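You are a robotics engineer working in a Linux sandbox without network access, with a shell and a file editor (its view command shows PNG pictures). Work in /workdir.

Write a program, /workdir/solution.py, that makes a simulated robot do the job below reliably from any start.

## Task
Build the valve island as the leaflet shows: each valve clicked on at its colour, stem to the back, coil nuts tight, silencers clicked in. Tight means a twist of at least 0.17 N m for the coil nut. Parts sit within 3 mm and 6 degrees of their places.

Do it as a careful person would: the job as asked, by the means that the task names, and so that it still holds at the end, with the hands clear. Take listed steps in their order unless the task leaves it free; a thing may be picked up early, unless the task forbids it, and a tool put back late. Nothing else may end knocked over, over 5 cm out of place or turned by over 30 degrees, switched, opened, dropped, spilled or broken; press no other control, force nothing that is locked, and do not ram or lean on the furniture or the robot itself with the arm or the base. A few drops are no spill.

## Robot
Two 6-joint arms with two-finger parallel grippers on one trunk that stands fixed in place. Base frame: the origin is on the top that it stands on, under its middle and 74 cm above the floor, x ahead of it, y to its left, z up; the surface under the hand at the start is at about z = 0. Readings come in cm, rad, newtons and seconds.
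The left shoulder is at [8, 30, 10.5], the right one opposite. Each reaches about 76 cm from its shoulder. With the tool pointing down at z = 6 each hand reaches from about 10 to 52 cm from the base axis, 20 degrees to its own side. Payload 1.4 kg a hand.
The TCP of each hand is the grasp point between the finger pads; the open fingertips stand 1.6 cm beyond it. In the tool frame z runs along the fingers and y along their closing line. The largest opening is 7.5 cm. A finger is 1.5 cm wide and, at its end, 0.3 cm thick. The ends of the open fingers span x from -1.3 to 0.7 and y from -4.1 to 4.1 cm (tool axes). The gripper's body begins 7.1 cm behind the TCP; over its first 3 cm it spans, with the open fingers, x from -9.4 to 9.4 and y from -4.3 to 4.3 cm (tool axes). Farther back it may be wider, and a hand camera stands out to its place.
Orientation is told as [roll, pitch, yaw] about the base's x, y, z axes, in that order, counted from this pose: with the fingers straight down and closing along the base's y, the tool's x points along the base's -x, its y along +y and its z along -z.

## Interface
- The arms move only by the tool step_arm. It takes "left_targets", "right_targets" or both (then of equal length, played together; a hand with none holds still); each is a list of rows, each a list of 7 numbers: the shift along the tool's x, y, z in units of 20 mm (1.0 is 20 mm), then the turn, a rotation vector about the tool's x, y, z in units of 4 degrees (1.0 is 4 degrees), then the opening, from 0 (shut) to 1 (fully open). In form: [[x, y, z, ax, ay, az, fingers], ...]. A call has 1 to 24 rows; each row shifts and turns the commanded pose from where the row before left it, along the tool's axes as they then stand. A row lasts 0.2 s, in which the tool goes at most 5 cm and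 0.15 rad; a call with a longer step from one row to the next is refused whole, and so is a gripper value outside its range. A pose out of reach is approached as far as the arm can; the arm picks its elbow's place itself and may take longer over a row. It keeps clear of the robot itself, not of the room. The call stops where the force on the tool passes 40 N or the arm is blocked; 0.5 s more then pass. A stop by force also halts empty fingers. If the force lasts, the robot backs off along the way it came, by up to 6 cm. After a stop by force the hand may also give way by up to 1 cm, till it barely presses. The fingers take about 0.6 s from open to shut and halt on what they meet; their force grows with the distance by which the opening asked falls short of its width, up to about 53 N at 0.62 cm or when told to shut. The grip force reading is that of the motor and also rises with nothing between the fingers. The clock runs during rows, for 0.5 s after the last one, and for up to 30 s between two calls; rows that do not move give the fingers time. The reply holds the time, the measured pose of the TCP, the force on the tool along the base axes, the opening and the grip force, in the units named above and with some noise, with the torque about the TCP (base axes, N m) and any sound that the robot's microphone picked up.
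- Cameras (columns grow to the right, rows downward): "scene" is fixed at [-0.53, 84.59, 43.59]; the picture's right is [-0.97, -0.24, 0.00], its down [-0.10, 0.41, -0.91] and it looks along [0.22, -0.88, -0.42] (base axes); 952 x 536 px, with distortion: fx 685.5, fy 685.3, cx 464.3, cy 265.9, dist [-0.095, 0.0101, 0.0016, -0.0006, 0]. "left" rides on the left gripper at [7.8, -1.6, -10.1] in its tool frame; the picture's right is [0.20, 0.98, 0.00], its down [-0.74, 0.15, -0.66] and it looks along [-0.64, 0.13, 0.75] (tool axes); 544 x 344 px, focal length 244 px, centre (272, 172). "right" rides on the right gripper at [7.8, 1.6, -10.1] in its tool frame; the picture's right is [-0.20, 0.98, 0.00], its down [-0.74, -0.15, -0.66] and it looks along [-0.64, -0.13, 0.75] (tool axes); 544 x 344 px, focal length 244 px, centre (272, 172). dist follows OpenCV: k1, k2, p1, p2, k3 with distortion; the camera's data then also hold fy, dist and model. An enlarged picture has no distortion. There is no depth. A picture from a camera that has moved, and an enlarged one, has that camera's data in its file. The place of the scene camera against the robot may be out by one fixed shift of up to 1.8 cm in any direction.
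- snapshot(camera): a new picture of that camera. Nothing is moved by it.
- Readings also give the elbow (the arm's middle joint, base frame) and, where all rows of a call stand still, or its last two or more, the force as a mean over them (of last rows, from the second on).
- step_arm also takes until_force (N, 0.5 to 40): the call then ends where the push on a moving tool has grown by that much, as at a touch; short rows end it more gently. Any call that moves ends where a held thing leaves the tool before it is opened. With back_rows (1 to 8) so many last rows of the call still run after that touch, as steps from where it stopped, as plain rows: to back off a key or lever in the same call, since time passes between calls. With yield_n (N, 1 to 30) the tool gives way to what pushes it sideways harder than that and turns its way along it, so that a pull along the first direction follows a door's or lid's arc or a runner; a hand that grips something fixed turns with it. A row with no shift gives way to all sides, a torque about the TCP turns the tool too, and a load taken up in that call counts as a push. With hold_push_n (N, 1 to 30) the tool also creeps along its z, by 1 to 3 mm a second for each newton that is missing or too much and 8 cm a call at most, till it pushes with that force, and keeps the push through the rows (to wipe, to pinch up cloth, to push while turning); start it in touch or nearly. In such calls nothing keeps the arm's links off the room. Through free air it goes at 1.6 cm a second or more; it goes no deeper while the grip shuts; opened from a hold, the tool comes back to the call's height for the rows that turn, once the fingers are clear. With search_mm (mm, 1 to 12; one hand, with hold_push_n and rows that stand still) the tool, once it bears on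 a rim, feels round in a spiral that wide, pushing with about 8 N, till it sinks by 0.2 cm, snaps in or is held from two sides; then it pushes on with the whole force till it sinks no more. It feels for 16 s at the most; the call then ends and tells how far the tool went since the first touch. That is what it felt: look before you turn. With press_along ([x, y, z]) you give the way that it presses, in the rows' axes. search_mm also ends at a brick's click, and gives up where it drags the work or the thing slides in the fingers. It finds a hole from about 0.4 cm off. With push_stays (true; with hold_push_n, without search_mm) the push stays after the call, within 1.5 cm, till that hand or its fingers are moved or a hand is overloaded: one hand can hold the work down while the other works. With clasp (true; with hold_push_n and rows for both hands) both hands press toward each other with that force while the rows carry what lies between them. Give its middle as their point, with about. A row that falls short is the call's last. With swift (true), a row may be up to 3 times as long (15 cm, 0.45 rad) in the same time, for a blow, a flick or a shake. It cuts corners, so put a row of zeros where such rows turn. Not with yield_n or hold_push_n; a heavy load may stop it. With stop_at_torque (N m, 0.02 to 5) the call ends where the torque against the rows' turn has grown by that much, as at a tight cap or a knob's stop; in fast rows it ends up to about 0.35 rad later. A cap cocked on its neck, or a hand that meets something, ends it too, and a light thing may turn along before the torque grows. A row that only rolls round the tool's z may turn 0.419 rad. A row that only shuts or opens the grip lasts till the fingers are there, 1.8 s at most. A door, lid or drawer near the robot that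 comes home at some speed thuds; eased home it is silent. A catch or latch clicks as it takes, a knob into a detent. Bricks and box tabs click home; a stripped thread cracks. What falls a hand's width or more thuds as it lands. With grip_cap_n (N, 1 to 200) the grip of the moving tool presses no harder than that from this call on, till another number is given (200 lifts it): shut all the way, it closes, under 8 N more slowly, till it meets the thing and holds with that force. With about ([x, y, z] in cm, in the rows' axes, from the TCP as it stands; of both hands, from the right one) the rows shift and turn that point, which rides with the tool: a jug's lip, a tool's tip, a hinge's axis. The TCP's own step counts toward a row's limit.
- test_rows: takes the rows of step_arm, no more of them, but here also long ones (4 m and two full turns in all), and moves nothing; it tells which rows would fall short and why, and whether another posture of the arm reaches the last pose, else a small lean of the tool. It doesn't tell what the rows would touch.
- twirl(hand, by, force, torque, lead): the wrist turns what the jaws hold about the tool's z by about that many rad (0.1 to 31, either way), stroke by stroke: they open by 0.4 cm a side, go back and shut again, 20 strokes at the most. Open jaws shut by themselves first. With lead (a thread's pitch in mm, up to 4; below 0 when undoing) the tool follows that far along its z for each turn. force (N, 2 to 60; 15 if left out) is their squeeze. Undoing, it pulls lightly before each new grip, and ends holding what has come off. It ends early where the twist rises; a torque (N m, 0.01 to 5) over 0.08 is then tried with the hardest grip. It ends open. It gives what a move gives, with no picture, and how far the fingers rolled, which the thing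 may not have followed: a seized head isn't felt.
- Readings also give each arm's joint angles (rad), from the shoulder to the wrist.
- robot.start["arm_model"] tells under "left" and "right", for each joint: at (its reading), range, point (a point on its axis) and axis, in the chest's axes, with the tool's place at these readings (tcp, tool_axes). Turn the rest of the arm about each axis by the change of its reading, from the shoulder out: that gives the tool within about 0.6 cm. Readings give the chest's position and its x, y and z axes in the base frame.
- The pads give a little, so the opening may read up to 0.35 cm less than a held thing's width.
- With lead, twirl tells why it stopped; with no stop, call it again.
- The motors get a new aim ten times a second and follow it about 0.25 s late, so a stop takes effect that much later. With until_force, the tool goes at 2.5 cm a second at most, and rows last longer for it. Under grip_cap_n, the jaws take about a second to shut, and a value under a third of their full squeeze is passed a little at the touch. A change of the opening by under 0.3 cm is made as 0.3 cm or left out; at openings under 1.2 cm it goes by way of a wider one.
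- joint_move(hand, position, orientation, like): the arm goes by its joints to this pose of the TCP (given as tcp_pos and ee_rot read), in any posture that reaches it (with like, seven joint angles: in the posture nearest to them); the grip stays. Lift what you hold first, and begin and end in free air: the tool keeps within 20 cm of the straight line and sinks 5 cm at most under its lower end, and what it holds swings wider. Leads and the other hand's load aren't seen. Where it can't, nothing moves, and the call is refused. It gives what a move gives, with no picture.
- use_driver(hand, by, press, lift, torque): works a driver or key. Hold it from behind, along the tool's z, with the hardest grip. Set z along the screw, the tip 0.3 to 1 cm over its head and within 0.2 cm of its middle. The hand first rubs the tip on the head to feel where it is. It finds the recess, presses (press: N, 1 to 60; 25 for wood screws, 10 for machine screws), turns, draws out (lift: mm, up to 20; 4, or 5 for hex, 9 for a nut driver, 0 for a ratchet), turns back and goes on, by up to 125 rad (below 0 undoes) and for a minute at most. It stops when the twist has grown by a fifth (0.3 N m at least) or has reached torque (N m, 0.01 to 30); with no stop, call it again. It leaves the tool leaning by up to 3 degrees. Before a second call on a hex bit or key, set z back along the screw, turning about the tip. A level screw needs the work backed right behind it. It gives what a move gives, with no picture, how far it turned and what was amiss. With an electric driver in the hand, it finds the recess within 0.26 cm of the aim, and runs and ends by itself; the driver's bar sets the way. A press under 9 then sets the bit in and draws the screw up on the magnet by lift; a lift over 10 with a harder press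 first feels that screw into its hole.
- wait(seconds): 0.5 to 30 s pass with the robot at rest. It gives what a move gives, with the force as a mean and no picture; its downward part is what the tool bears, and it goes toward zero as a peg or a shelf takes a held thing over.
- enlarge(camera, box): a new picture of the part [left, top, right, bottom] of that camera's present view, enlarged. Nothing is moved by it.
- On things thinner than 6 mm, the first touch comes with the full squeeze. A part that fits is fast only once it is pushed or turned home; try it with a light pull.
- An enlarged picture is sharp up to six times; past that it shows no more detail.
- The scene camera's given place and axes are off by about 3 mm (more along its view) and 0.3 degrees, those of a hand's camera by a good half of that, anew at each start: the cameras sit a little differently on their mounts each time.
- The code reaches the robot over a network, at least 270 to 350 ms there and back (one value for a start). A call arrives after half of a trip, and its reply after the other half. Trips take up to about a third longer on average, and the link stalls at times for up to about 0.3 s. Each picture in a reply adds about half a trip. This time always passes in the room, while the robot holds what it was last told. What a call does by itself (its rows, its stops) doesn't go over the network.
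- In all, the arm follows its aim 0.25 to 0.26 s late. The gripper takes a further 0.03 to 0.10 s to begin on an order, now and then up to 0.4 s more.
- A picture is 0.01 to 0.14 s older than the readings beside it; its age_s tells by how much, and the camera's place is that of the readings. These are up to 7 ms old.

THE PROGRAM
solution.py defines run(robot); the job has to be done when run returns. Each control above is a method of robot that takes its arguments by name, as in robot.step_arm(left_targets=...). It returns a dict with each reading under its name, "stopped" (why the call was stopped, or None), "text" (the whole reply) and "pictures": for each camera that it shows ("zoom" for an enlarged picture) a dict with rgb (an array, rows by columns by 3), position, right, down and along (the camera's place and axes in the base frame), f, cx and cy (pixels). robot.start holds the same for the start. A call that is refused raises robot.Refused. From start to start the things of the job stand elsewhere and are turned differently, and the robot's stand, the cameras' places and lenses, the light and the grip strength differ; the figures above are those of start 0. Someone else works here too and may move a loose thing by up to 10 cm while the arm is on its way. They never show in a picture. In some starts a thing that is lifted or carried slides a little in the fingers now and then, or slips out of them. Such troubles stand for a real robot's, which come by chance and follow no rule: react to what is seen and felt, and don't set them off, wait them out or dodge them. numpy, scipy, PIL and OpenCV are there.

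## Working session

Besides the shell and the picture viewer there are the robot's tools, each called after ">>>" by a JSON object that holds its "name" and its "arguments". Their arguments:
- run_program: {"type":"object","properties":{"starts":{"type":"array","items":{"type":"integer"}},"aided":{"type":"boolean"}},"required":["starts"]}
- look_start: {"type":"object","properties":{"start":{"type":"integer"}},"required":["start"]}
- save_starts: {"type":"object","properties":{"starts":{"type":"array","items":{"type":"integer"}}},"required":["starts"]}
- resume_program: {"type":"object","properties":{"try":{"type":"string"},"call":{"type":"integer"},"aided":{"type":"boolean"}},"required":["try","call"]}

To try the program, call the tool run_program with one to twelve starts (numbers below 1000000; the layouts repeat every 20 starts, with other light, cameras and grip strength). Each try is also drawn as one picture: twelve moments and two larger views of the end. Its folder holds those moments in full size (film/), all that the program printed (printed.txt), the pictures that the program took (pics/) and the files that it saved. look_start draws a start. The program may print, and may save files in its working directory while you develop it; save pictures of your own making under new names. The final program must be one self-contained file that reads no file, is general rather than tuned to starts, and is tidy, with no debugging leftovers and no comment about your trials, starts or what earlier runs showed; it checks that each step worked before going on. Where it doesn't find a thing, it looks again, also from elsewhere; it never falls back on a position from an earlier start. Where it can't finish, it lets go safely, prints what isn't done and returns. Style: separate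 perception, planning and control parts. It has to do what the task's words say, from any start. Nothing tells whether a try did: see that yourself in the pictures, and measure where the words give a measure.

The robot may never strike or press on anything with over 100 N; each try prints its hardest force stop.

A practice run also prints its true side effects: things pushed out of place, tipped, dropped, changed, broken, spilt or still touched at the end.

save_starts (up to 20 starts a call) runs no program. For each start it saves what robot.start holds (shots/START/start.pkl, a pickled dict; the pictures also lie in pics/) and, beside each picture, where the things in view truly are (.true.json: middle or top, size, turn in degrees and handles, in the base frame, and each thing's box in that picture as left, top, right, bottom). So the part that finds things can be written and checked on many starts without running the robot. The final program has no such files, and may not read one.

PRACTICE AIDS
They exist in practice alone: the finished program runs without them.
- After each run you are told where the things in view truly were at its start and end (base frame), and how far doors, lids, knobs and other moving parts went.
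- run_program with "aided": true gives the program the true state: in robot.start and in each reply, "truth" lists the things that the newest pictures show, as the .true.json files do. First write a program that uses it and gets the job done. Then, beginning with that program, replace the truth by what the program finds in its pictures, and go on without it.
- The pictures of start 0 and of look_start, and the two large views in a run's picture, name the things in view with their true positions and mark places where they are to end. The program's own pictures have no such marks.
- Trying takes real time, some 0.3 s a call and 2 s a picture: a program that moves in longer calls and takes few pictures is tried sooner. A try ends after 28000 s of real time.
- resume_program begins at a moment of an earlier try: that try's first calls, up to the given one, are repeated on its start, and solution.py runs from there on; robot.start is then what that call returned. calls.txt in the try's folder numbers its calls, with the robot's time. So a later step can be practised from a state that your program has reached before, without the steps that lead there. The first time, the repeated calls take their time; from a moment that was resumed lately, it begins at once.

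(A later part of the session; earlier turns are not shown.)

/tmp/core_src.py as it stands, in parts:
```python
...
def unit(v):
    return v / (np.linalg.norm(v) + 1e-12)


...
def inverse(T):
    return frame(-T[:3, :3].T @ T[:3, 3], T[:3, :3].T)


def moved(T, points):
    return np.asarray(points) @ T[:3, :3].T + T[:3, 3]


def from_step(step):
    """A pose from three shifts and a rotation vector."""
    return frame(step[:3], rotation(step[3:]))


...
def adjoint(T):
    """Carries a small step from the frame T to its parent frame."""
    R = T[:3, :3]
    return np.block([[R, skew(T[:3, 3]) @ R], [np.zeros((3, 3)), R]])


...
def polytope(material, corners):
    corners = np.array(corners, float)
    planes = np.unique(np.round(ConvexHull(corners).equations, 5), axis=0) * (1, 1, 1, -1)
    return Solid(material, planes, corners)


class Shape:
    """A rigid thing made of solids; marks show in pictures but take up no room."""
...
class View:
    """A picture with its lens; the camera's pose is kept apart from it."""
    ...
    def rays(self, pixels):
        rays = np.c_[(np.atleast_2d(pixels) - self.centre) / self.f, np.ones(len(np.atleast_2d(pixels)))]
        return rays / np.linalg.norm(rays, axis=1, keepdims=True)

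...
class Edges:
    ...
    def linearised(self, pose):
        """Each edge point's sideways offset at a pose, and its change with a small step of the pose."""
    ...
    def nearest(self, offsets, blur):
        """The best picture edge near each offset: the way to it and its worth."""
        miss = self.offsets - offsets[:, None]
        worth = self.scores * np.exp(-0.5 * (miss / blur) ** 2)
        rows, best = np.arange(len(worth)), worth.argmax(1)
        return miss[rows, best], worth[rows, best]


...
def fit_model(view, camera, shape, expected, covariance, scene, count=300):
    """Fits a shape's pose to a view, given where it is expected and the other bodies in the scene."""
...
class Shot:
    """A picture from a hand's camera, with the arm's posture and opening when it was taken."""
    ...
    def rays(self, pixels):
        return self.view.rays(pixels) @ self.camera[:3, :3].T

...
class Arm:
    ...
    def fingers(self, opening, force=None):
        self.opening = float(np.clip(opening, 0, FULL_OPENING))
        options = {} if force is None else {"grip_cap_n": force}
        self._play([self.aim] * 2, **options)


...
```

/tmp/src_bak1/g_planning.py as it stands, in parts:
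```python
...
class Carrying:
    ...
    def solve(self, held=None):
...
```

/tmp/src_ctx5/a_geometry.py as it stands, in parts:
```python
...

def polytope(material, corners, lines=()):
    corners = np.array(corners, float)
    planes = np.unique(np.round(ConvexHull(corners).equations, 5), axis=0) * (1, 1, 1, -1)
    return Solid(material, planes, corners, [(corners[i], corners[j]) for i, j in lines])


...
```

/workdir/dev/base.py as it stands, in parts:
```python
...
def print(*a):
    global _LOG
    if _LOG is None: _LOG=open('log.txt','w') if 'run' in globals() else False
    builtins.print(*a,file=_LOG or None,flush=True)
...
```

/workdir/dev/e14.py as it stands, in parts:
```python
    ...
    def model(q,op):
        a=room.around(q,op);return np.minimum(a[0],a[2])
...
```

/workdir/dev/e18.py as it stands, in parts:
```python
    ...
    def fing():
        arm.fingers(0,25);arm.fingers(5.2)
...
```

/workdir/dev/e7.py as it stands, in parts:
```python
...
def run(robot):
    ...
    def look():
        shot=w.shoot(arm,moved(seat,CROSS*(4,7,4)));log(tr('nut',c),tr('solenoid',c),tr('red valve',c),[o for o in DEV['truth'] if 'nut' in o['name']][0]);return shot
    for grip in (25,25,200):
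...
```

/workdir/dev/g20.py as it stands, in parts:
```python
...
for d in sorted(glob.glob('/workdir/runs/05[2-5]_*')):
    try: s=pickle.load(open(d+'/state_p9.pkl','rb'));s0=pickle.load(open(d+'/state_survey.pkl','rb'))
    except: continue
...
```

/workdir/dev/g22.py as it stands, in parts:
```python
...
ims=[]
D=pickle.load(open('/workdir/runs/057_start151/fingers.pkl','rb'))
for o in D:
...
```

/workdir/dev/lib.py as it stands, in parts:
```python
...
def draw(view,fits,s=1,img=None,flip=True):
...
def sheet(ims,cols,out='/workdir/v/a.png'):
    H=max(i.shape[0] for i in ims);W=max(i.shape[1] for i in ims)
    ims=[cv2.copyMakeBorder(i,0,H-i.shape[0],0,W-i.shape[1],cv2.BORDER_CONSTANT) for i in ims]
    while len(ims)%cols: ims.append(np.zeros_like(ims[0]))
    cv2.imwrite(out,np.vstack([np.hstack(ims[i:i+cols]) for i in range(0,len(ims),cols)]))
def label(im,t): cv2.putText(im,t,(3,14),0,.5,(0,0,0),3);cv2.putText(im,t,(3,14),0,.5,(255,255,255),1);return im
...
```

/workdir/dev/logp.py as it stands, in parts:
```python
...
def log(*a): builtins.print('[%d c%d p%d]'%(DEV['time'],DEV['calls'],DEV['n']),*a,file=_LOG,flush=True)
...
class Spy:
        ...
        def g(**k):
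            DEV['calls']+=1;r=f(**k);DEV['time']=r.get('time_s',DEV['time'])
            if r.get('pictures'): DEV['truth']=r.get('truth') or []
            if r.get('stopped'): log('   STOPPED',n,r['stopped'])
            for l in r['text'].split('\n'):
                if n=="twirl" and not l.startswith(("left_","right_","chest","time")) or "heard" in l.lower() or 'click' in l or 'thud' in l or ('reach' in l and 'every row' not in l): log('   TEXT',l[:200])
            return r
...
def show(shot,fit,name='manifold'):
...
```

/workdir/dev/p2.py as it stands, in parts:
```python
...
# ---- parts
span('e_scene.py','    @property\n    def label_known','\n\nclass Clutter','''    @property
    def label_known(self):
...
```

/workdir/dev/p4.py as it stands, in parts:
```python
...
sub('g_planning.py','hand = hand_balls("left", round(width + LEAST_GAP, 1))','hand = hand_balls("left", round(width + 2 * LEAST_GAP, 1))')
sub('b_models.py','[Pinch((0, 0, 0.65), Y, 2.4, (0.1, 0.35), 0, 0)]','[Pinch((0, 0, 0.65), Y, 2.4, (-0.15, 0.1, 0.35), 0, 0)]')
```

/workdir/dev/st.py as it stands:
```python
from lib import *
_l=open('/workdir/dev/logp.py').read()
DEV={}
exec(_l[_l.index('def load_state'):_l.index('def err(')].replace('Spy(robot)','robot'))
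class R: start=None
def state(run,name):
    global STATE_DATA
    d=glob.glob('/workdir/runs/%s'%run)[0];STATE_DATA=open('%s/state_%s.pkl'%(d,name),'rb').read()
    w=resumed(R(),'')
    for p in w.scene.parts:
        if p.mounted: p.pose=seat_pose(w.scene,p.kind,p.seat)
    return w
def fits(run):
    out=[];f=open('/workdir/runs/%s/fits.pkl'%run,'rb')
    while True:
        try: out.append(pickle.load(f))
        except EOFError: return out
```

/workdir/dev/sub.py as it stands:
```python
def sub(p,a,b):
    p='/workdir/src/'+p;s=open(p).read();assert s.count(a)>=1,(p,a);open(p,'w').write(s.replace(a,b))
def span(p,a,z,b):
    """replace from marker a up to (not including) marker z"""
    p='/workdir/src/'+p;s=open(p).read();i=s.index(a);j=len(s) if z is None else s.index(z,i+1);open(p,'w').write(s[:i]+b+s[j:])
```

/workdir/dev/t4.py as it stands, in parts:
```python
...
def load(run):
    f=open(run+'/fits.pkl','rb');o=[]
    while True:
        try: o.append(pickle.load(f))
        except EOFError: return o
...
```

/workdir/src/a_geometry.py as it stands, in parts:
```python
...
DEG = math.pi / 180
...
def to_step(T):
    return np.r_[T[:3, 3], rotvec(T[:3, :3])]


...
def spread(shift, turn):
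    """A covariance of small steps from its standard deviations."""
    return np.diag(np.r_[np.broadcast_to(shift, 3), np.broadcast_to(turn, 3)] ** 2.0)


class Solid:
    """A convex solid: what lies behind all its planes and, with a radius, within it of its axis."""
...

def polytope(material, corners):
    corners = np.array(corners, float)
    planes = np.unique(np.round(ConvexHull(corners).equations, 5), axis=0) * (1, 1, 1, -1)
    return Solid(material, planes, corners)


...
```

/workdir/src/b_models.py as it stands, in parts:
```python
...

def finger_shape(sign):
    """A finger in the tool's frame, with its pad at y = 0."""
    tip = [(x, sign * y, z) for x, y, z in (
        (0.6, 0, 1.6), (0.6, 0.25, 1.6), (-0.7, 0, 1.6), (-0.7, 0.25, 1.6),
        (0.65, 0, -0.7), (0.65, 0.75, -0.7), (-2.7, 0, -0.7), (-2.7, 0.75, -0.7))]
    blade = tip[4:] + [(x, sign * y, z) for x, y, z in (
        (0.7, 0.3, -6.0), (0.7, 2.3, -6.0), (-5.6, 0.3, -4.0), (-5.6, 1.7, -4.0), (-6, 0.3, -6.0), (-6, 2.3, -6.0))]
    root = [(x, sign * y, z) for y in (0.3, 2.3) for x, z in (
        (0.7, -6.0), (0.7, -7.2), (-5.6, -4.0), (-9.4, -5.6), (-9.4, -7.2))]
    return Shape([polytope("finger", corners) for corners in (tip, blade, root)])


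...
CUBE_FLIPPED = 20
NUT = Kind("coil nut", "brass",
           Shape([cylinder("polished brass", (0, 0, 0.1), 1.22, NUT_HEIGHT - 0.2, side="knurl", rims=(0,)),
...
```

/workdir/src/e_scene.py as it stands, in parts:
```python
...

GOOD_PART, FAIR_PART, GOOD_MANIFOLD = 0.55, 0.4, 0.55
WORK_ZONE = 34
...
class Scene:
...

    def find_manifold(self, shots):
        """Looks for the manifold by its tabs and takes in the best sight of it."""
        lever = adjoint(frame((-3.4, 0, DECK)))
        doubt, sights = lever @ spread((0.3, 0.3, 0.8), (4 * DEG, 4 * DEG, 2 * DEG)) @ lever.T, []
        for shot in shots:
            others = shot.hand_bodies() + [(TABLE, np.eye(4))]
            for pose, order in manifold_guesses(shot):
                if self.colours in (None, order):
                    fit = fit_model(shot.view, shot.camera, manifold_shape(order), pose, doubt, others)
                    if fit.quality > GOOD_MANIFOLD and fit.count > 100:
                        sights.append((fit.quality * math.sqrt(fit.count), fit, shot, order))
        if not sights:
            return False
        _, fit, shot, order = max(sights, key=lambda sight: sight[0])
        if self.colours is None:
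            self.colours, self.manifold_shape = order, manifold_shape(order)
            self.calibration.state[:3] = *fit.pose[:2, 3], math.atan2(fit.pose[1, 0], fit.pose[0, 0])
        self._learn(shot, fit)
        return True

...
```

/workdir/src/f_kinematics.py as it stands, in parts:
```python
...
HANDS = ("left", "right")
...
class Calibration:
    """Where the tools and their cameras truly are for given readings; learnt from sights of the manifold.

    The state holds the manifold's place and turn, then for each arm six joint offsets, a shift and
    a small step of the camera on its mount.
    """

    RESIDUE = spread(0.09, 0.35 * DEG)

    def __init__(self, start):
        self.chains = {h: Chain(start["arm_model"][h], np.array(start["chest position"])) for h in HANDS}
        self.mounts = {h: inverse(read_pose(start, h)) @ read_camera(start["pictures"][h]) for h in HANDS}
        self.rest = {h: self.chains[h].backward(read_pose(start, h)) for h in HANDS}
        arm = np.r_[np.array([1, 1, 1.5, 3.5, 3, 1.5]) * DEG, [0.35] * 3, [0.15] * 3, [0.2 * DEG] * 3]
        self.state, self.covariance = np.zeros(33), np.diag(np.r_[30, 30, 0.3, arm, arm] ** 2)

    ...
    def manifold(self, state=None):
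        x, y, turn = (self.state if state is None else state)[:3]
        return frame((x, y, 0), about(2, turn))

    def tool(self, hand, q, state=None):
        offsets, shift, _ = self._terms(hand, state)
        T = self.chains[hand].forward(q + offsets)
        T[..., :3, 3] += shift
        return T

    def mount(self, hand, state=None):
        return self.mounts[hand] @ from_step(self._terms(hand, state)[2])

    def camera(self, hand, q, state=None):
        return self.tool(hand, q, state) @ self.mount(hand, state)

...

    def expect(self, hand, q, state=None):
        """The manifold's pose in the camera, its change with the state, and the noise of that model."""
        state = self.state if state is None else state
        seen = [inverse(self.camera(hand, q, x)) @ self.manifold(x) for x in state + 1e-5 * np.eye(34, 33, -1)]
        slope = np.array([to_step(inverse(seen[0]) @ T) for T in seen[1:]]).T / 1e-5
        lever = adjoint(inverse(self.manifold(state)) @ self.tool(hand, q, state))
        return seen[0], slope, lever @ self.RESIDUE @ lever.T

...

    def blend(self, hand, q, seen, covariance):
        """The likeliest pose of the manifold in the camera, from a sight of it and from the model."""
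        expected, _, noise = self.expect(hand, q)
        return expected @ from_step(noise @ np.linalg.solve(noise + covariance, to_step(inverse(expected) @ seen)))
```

View /workdir/v/a.png

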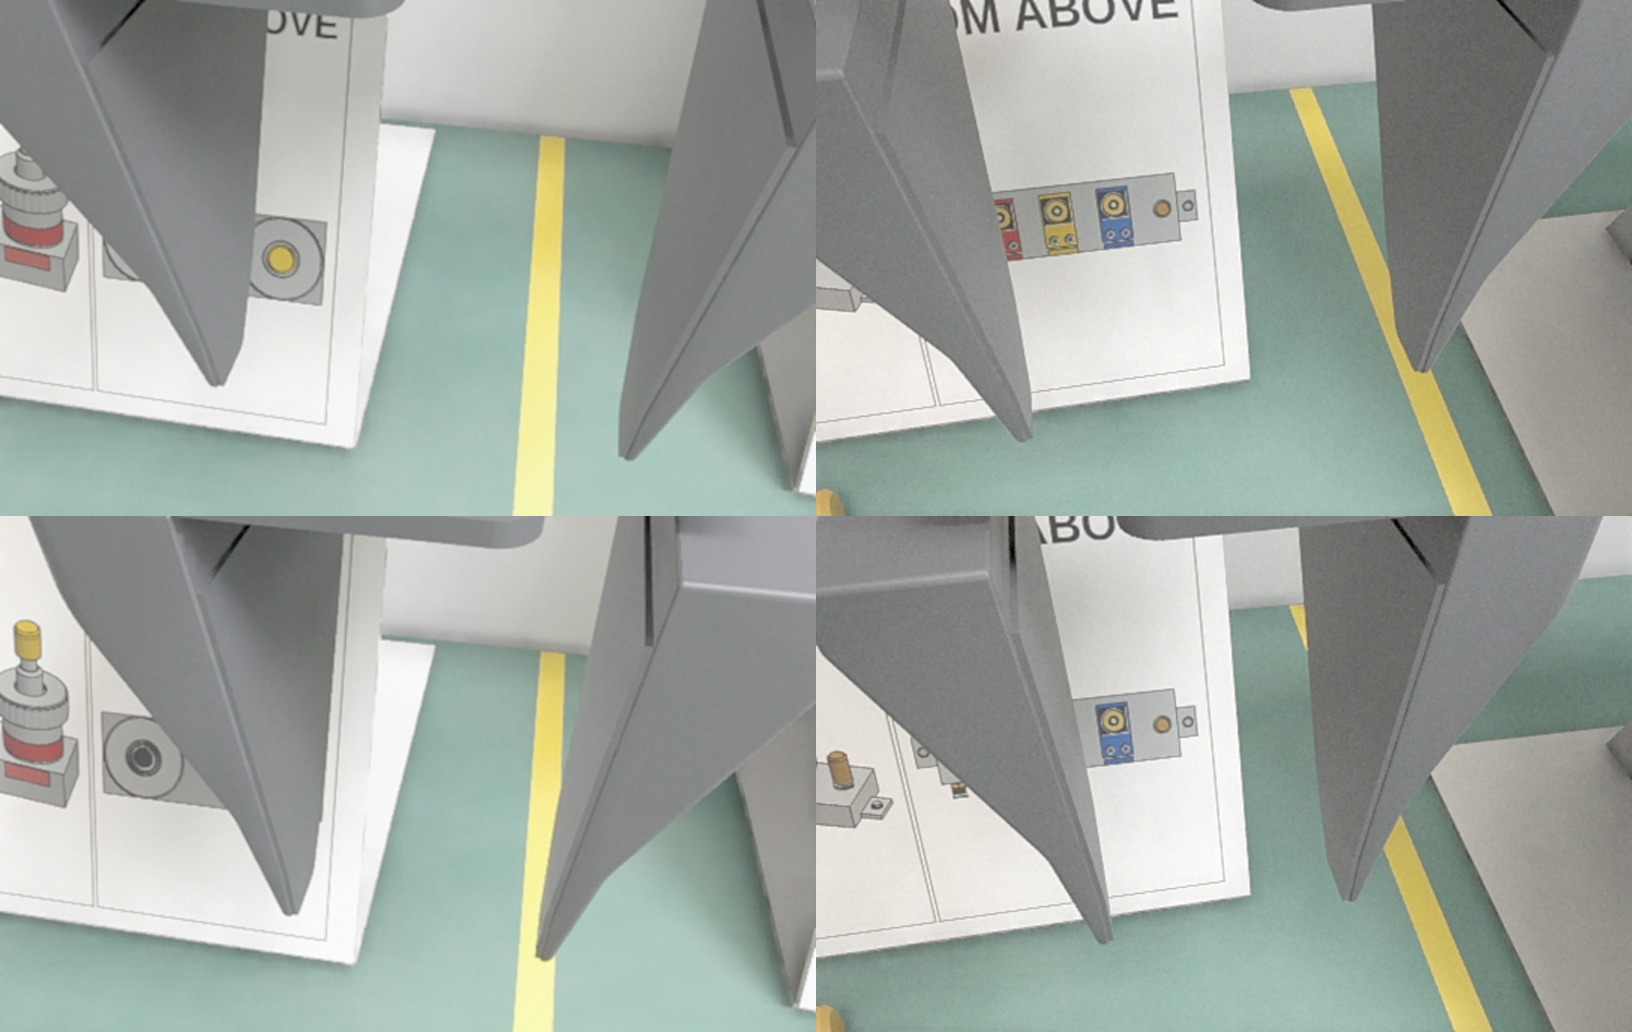

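```bash
cd /workdir/dev; cat > g23.py <<'E'
# bundle adjustment of the finger's outline and of the cameras' mounts
from st import *
from scipy.optimize import least_squares
import json
def shapes(P,w):
    A,B,C,K,R,S=P
    out=[]
    for s in (1,-1):
        m=np.array([1,s,1]);o=Y*s*w/2
        tip=np.array([A,B,C,C+(0,B[1],0),K,(K[0],0,K[2]),(-2.0,0,K[2]),(-2.0,.5,K[2])])*m+o
        blade=np.array([K,(K[0],0,K[2]),(-2,.5,K[2]),C,R,(R[0],0,R[2]),S,S+(0,1,0)])*m+o
        for c,l in ((tip,[(A,B),(A,C),(B,K)]),(blade,[(K,R),(C,S)])):
            so=polytope('finger',c);so.lines=[(a*m+o,b*m+o) for a,b in l];out.append(so)
    return Shape(out)
LINES=[(0,1),(0,2),(1,3),(3,4),(2,5)]
data=[]
for d in sorted(glob.glob('/workdir/runs/05[45]_*')):
    run=os.path.basename(d);st=pickle.load(open(d+'/state_survey.pkl','rb'));F=fits(run)
    for h in HANDS:
        p=json.load(open(d+'/pics/000_%s.json'%h));p['rgb']=cv2.imread(d+'/pics/000_%s.png'%h)[:,:,::-1].copy()
        M=st['cal']['mounts'][h];views=[(View(p),7.5)];seen=set()
        for f in F:
            if f['name'] in('red valve','coil','coil nut') and f['n'] not in seen and len(seen)<4 and abs((inverse(f['tool'])@f['camera'])[1,3]-M[1,3])<1 and f['width']>3.7 and abs(f['width']-5.5)>.2:
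                seen.add(f['n']);p=dict(f['pic']);p['rgb']=cv2.imdecode(p['rgb'],1);views.append((View(p,f['balance']),f['width']))
        z='/workdir/runs/057'+run[3:]+'/fingers.pkl'
        if os.path.exists(z):
            for o in pickle.load(open(z,'rb')):
                if o['hand']==h and o['zoom']: views.append((View(dict(o['pic'],rgb=cv2.imdecode(o['pic']['rgb'],1))),o['asked']))
        data.append(dict(run=run,hand=h,M=M,views=views,step=np.zeros(6)))
P=np.array([(0.55,0,1.6),(0.55,.22,1.6),(-.7,0,1.6),(.6,.65,-.5),(.7,2.0,-3.8),(-4.5,0,-2.8)])
PRI=np.array([.15,.15,.3,.2*DEG,.2*DEG,.2*DEG])
def unpack(x): return np.array([(x[0],0,x[1]),(x[0],x[2],x[1]),(x[3],0,x[1]),(x[4],x[5],x[6]),(x[7],x[8],-3.8),(x[9],0,-2.8)])
x=np.array([.55,1.6,.22,-.7,.6,.65,-.5,.7,2.,-4.5])
for it in range(5):
    P=unpack(x);obs=[]
    for i,c in enumerate(data):
        cam=c['M']@from_step(c['step']);O=[]
        for v,w in c['views']:
            sh=shapes(P,w);lever=adjoint(cam)
            fit=fit_model(v,cam,sh,np.eye(4),lever@np.diag((PRI*(1.3 if it<2 else .4))**2)@lever.T,[],count=100)
            e=fit.edges
            if e is None or fit.quality<.35: continue
            off,_=e.linearised(fit.pose);miss,worth=e.nearest(off,3 if it<2 else 1.5);px=e.pixels+e.normals*(off+miss)[:,None]
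            s=np.sign(e.points[:,1]);loc=e.points*np.c_[np.ones(len(s)),s,np.ones(len(s))]-Y*w/2
            dist=np.array([np.linalg.norm(np.cross(loc-P[a],unit(P[b]-P[a])),axis=1) for a,b in LINES]);ln=dist.argmin(0);k=worth>.4
            O.append(np.c_[v.rays(px)[k],s[k],np.full(k.sum(),w),ln[k]])
        obs.append(np.vstack(O) if O else np.zeros((0,6)))
    def res(x,step,c,o):
        P=unpack(x);cam=c['M']@from_step(step);L=np.array(LINES)[o[:,5].astype(int)];m=np.c_[np.ones(len(o)),o[:,3],np.ones(len(o))];sh=Y*(o[:,3]*o[:,4]/2)[:,None]
        a=P[L[:,0]]*m+sh-cam[:3,3];b=P[L[:,1]]*m+sh-cam[:3,3];n=np.cross(a,b);n/=np.linalg.norm(n,axis=1,keepdims=True)
        r=((o[:,:3]@cam[:3,:3].T)*n).sum(1)*13/.02
        return np.r_[r/(1+r*r/2)**.25/2,step/PRI]
    for gn in range(4):
        n=len(x)+6*len(data);H=np.zeros((n,n));g=np.zeros(n);rr=[]
        for i,(c,o) in enumerate(zip(data,obs)):
            z=np.r_[x,c['step']];f=lambda z:res(z[:10],z[10:],c,o);r=f(z);J=np.array([(f(z+1e-5*e)-r)/1e-5 for e in np.eye(16)]).T
            idx=np.r_[0:10,10+6*i:16+6*i];H[np.ix_(idx,idx)]+=J.T@J;g[idx]+=J.T@r;rr.append(r[:-6])
        d=-np.linalg.solve(H+1e-3*np.eye(n),g);x=x+d[:10]
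        for i,c in enumerate(data): c['step']=c['step']+d[10+6*i:16+6*i]
    print(it,x,'rms',np.concatenate(rr).std()*.04,sum(map(len,obs)),flush=True)
S=np.array([c['step'] for c in data]);print('mean',S.mean(0),'sd',S.std(0))
pickle.dump(dict(x=x,steps={(c['run'],c['hand']):c['step'] for c in data}),open('/tmp/fing.pkl','wb'))
for c in data:
    s=pickle.load(open('/workdir/runs/%s/state_p9.pkl'%c['run'],'rb'));e=s['cal']['state'][3+15*HANDS.index(c['hand']):][9:15]
    true=c['M']@from_step(c['step']);est=c['M']@from_step(e)
    print(c['run'],c['hand'],len(c['views']),c['step'][:3].round(2),(c['step'][3:]*57).round(2),'tip error of old estimate',(moved(est@inverse(true),Z*1.6)-Z*1.6).round(2))
E
time python g23.py
```

```text
0 [ 0.589  1.508  0.266 -0.684  0.602  0.71  -0.993  0.666  1.782 -3.783] rms 0.03445773569338383 16880
1 [ 0.595  1.472  0.276 -0.633  0.599  0.752 -1.203  0.622  1.799 -3.783] rms 0.016119720944348305 19161
2 [ 0.592  1.472  0.277 -0.62   0.595  0.758 -1.231  0.617  1.806 -3.805] rms 0.010792806859744168 18659
3 [ 0.591  1.472  0.277 -0.616  0.595  0.759 -1.237  0.617  1.807 -3.809] rms 0.01045338446415367 18644
4 [ 0.591  1.473  0.277 -0.616  0.596  0.759 -1.239  0.617  1.807 -3.809] rms 0.010427859834795895 18646
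mean [-0.015  0.003  0.01   0.     0.    -0.   ] sd [0.096 0.125 0.241 0.002 0.001 0.002]
054_start122 left 5 [ 0.12  0.22 -0.05] [-0.19  0.13 -0.12] tip error of old estimate [ 0.12 -0.13  0.05]
054_start122 right 3 [-0.04  0.08  0.16] [-0.05 -0.04  0.03] tip error of old estimate [ 0.19 -0.   -0.02]
054_start123 left 5 [-0.01 -0.21 -0.06] [-0.03 -0.04  0.03] tip error of old estimate [ 0.1   0.29 -0.16]
054_start123 right 5 [-0.1  -0.04  0.28] [-0.04 -0.07  0.12] tip error of old estimate [ 0.01  0.07 -0.06]
054_start124 left 5 [ 0.09  0.29 -0.31] [-0.05  0.03 -0.07] tip error of old estimate [0.07 0.01 0.23]
054_start124 right 5 [-0.04  0.13  0.02] [ 0.05  0.06 -0.04] tip error of old estimate [ 0.06 -0.03  0.09]
054_start125 left 4 [-0.23 -0.13 -0.14] [-0.08  0.03 -0.11] tip error of old estimate [0.06 0.09 0.08]
054_start125 right 5 [ 0.02  0.03 -0.55] [-0.07  0.01 -0.  ] tip error of old estimate [-0.08  0.06  0.39]
054_start126 left 5 [-0.14  0.01  0.67] [-0.04 -0.1   0.06] tip error of old estimate [ 0.25  0.17 -0.32]
054_start126 right 5 [-0.03  0.17  0.23] [-0.01 -0.03 -0.11] tip error of old estimate [0.05 0.06 0.03]
054_start127 left 5 [-0.05 -0.07  0.03] [-0.08  0.07  0.11] tip error of old estimate [ 0.1   0.06 -0.12]
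054_start127 right 5 [-0.09 -0.04 -0.15] [0.   0.08 0.26] tip error of old estimate [-0.04 -0.03  0.11]
054_start128 left 5 [-0.08 -0.   -0.05] [-0.09 -0.01 -0.07] tip error of old estimate [0.05 0.12 0.07]
054_start128 right 5 [-0.03 -0.17  0.11] [-0.07 -0.02  0.18] tip error of old estimate [ 0.02 -0.02 -0.04]
054_start129 left 5 [ 0.02 -0.02  0.  ] [-0.03  0.05  0.06] tip error of old estimate [ 0.01 -0.07 -0.06]
054_start129 right 5 [0.07 0.01 0.05] [ 0.07 -0.06 -0.03] tip error of old estimate [ 0.07 -0.07 -0.08]
054_start130 left 5 [-0.17 -0.02  0.15] [-0.13 -0.07 -0.18] tip error of old estimate [ 0.11  0.17 -0.04]
054_start130 right 5 [-0.09 -0.05 -0.42] [-0.03 -0.06  0.08] tip error of old estimate [0.09 0.08 0.23]
054_start131 left 5 [-0.07 -0.11 -0.18] [ 0.12  0.01 -0.09] tip error of old estimate [0.02 0.2  0.15]
054_start131 right 5 [-0.13  0.   -0.06] [ 0.13 -0.24  0.05] tip error of old estimate [-0.07 -0.    0.08]
054_start134 left 5 [-0.1  -0.28  0.14] [ 0.06 -0.   -0.06] tip error of old estimate [-0.17  0.09 -0.18]
054_start134 right 2 [-0.13  0.09  0.26] [-0.01 -0.03  0.02] tip error of old estimate [ 0.17  0.13 -0.11]
054_start136 left 5 [ 0.28 -0.09 -0.3 ] [0.12 0.21 0.07] tip error of old estimate [-0.14  0.01  0.09]
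054_start136 right 4 [0.07 0.17 0.27] [0.07 0.06 0.12] tip error of old estimate [ 0.05 -0.01 -0.16]
055_start132 left 5 [-0.07 -0.07  0.08] [ 0.04 -0.05 -0.17] tip error of old estimate [ 0.06  0.08 -0.25]
055_start132 right 5 [-0.02  0.07  0.24] [-0.01 -0.1   0.08] tip error of old estimate [-0.08 -0.13 -0.12]
055_start133 left 5 [ 0.13 -0.04  0.25] [-0.05  0.05  0.02] tip error of old estimate [ 0.09 -0.02 -0.15]
055_start133 right 5 [-0.05 -0.21 -0.13] [0.09 0.07 0.04] tip error of old estimate [-0.16 -0.06 -0.1 ]
055_start135 left 5 [-0.02 -0.15  0.44] [ 0.03  0.03 -0.08] tip error of old estimate [-0.03  0.11 -0.15]
055_start135 right 5 [-0.03  0.03  0.03] [ 0.   -0.1  -0.01] tip error of old estimate [-0.05  0.04  0.07]
055_start137 left 8 [-0.01 -0.25 -0.16] [-0.05  0.04 -0.14] tip error of old estimate [ 0.05  0.18 -0.  ]
055_start137 right 8 [ 0.04 -0.09  0.03] [0.22 0.01 0.08] tip error of old estimate [-0.01 -0.03 -0.01]
055_start138 left 5 [-0.02 -0.   -0.1 ] [-0.14  0.04 -0.11] tip error of old estimate [ 0.17  0.14 -0.16]
055_start138 right 3 [-0.03  0.1  -0.17] [ 0.07 -0.05  0.23] tip error of old estimate [0.04 0.16 0.18]
055_start139 left 5 [0.02 0.06 0.17] [-0.   -0.02 -0.1 ] tip error of old estimate [ 0.25  0.21 -0.24]
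055_start139 right 5 [-0.01  0.26  0.22] [-0.15 -0.04 -0.12] tip error of old estimate [0.1  0.1  0.09]
055_start140 left 8 [-0.01  0.1   0.41] [-0.04  0.11  0.  ] tip error of old estimate [-0.03  0.09 -0.08]
055_start140 right 7 [-0.09  0.16  0.06] [ 0.08 -0.02 -0.02] tip error of old estimate [ 0.   -0.01 -0.  ]
055_start141 left 5 [ 0.14 -0.02  0.12] [-0.05  0.07 -0.13] tip error of old estimate [ 0.04 -0.04 -0.15]
055_start141 right 1 [-0.05  0.02  0.09] [ 0.01 -0.07 -0.13] tip error of old estimate [ 0.09 -0.01 -0.01]
055_start142 left 8 [-0.11 -0.05  0.08] [0.26 0.03 0.12] tip error of old estimate [ 0.08 -0.06  0.06]
055_start142 right 8 [-0.12  0.05 -0.31] [ 0.21  0.02 -0.13] tip error of old estimate [0.16 0.04 0.03]
055_start143 left 5 [0.22 0.05 0.05] [-0.02  0.04 -0.09] tip error of old estimate [ 0.14  0.07 -0.07]
055_start143 right 5 [ 0.03 -0.01  0.04] [-0.03  0.05 -0.1 ] tip error of old estimate [-0.06 -0.1   0.07]
055_start144 left 5 [ 0.02 -0.11 -0.09] [-0.03  0.02 -0.01] tip error of old estimate [-0.03  0.06 -0.06]
055_start144 right 5 [ 0.07  0.15 -0.19] [-0.06  0.14  0.07] tip error of old estimate [0.01 0.03 0.22]
055_start151 left 7 [ 0.13  0.13 -0.14] [0.04 0.15 0.09] tip error of old estimate [-0.07  0.11  0.17]
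055_start151 right 8 [-0.01 -0.03 -0.64] [ 0.08 -0.07 -0.23] tip error of old estimate [-0.16  0.05  0.55]
real	0m14.392s
user	0m22.021s
sys	0m1.295s
```

```bash
cd /workdir/dev; python - <<'E'
from sub import *
sub('a_geometry.py','''def polytope(material, corners):
''','''def polytope(material, corners, lines=()):
    """The hull of corners; lines are the pairs of them whose edges are looked for in pictures."""
''')
sub('a_geometry.py','    return Solid(material, planes, corners)\n','    return Solid(material, planes, corners, [(corners[i], corners[j]) for i, j in lines])\n')
sub('b_models.py','''def finger_shape(sign):
    """A finger in the tool's frame, with its pad at y = 0."""
''','''def finger_outline(width):
    """The ends of both fingers in the tool's frame, just as the hand's camera sees them."""
    pad = [(0.59, 0, 1.47), (-0.62, 0, 1.47), (-3.81, 0, -2.8), (0.62, 0, -3.8)]
    back = [(0.59, 0.28, 1.47), (0.6, 0.76, -1.24), (0.62, 1.81, -3.8)]
    tip = np.array([pad[0], pad[1], back[0], back[1], (0.6, 0, -1.24), (-2.6, 0, -1.24)])
    blade = np.array([pad[1], pad[2], back[1], back[2], pad[3], (0.6, 0, -1.24)])
    return Shape([polytope("finger", (corners + Y * width / 2) * (1, sign, 1), lines) for sign in (1, -1)
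                  for corners, lines in ((tip, [(0, 1), (0, 2), (2, 3)]), (blade, [(0, 1), (2, 3)]))])


def finger_shape(sign):
    """The room that a finger takes up in the tool's frame, with its pad at y = 0."""
''')
sub('f_kinematics.py','''Where the tools and their cameras truly are for given readings; learnt from sights of the manifold.''','''Where the tools and their cameras truly are for given readings; learnt from sights of the fingers and manifold.''')
sub('f_kinematics.py','[0.35] * 3, [0.15] * 3, [0.2 * DEG] * 3]','[0.35] * 3, [0.13, 0.13, 0.3], [0.2 * DEG] * 3]')
span('f_kinematics.py','    def expect(self','    def blend','''    def _linearised(self, predict, state):
        """The pose that is predicted from a state, and its small step for a change of that state."""
        poses = [predict(x) for x in state + 1e-5 * np.eye(34, 33, -1)]
        return poses[0], np.array([to_step(inverse(poses[0]) @ T) for T in poses[1:]]).T / 1e-5

    def _update(self, predict, seen, noise):
        """Takes in a pose that was seen, given how it is predicted from a state."""
        state = self.state
        for _ in range(3):
            expected, slope = self._linearised(predict, state)
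            gain = self.covariance @ slope.T @ np.linalg.inv(slope @ self.covariance @ slope.T + noise)
            state = self.state + gain @ (to_step(inverse(expected) @ seen) + slope @ (state - self.state))
        covariance = self.covariance - gain @ slope @ self.covariance
        self.state, self.covariance = state, (covariance + covariance.T) / 2

    def _manifold_sight(self, hand, q):
        """How the manifold's pose in a camera is predicted from a state, and the noise of that model."""
        lever = adjoint(inverse(self.manifold()) @ self.tool(hand, q))
        return lambda x: inverse(self.camera(hand, q, x)) @ self.manifold(x), lever @ self.RESIDUE @ lever.T

    def doubt(self, hand, q):
        """Covariance of a small step of the manifold, as that camera would see it."""
        predict, noise = self._manifold_sight(hand, q)
        slope = self._linearised(predict, self.state)[1]
        return slope @ self.covariance @ slope.T + noise

    def learn(self, hand, q, seen, covariance):
        """Takes in the manifold's pose as one camera saw it."""
        predict, noise = self._manifold_sight(hand, q)
        self._update(predict, seen, noise + covariance)

    def learn_mount(self, hand, seen, covariance):
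        """Takes in the tool's pose as its own camera saw it."""
        self._update(lambda x: inverse(self.mount(hand, x)), seen, covariance)

''')
span('f_kinematics.py','        expected, _, noise = self.expect(hand, q)',"        return expected @",'''        predict, noise = self._manifold_sight(hand, q)
        expected = predict(self.state)
''')
sub('e_scene.py','''    def find_manifold(self, shots):''','''    def sight_fingers(self, shot):
        """Fits the hand's own open fingers, and learns from that how its camera sits. Tells whether they were seen."""
        lever = adjoint(self.calibration.mount(shot.hand))
        doubt = lever @ spread((0.25, 0.25, 0.5), 0.5 * DEG) @ lever.T
        fit = fit_model(shot.view, shot.camera, finger_outline(shot.width), shot.tool, doubt, [])
        show(shot, fit, "fingers")  #dev
        log("fingers", shot.hand, "q %.2f" % fit.quality, to_step(inverse(shot.tool) @ fit.pose) * (1, 1, 1, 57, 57, 57))  #dev
        if fit.quality > GOOD_FINGERS:
            self.calibration.learn_mount(shot.hand, inverse(shot.camera) @ fit.pose, fit.covariance)
        return fit.quality > GOOD_FINGERS

    def find_manifold(self, shots):''')
sub('e_scene.py','GOOD_PART, FAIR_PART, GOOD_MANIFOLD = 0.55, 0.4, 0.55','GOOD_PART, FAIR_PART, GOOD_MANIFOLD, GOOD_FINGERS = 0.55, 0.4, 0.55, 0.6')
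E
cat > g24.py <<'E'
from st import *
import json
ref=pickle.load(open('/tmp/fing.pkl','rb'))['steps'];out=[];ims=[]
for d in sorted(glob.glob('/workdir/runs/05[2-5]_*')):
    run=os.path.basename(d);w=state(run,'survey');cal=w.calibration
    for h in HANDS:
        cal.state[:]=0
        p=json.load(open(d+'/pics/000_%s.json'%h));p['rgb']=cv2.imread(d+'/pics/000_%s.png'%h)[:,:,::-1].copy()
        shot=Shot(p,h,7.5,cal)
        lever=adjoint(cal.mount(h));doubt=lever@spread((.25,.25,.5),.5*DEG)@lever.T
        fit=fit_model(shot.view,shot.camera,finger_outline(7.5),shot.tool,doubt,[])
        est=inverse(fit.pose)@shot.camera;e=np.full(3,np.nan)
        if (run,h) in ref: e=moved(est@inverse(cal.mounts[h]@from_step(ref[run,h])),Z*1.6)-Z*1.6
        out.append((fit.quality,run,h,fit.count,e,np.sqrt(fit.covariance.diagonal())[:3],label(draw(shot.view,[fit]),run+h)))
out.sort(key=lambda o:o[0])
for o in out[:8]: print(o[:6])
E=np.array([o[4] for o in out]);print(np.nanmean(E,0),np.nanstd(E,0),np.nanmax(abs(E),0),np.median([o[0] for o in out]))
sheet([o[6] for o in out[:6]],3)
E
python g24.py
```

```text
(np.float64(0.7363273911352132), '054_start134', 'left', 90, array([0.007, 0.006, 0.027]), array([0.019, 0.017, 0.039]))
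(np.float64(0.7407850512797512), '053_start116', 'left', 90, array([nan, nan, nan]), array([0.02 , 0.017, 0.043]))
(np.float64(0.7622861881521992), '052_start100', 'left', 88, array([nan, nan, nan]), array([0.02 , 0.018, 0.039]))
(np.float64(0.7795531074972072), '055_start143', 'right', 90, array([-0.005,  0.004,  0.038]), array([0.018, 0.017, 0.037]))
(np.float64(0.7837994276414512), '053_start114', 'left', 90, array([nan, nan, nan]), array([0.018, 0.017, 0.038]))
(np.float64(0.7930511167644455), '053_start120', 'left', 90, array([nan, nan, nan]), array([0.018, 0.017, 0.037]))
(np.float64(0.7938386328156516), '052_start102', 'left', 88, array([nan, nan, nan]), array([0.019, 0.017, 0.039]))
(np.float64(0.7941225934703506), '055_start142', 'left', 88, array([-0.013,  0.007,  0.043]), array([0.019, 0.016, 0.038]))
[-0.001  0.     0.032] [0.009 0.004 0.021] [0.018 0.01  0.074] 0.8661590861870114
```

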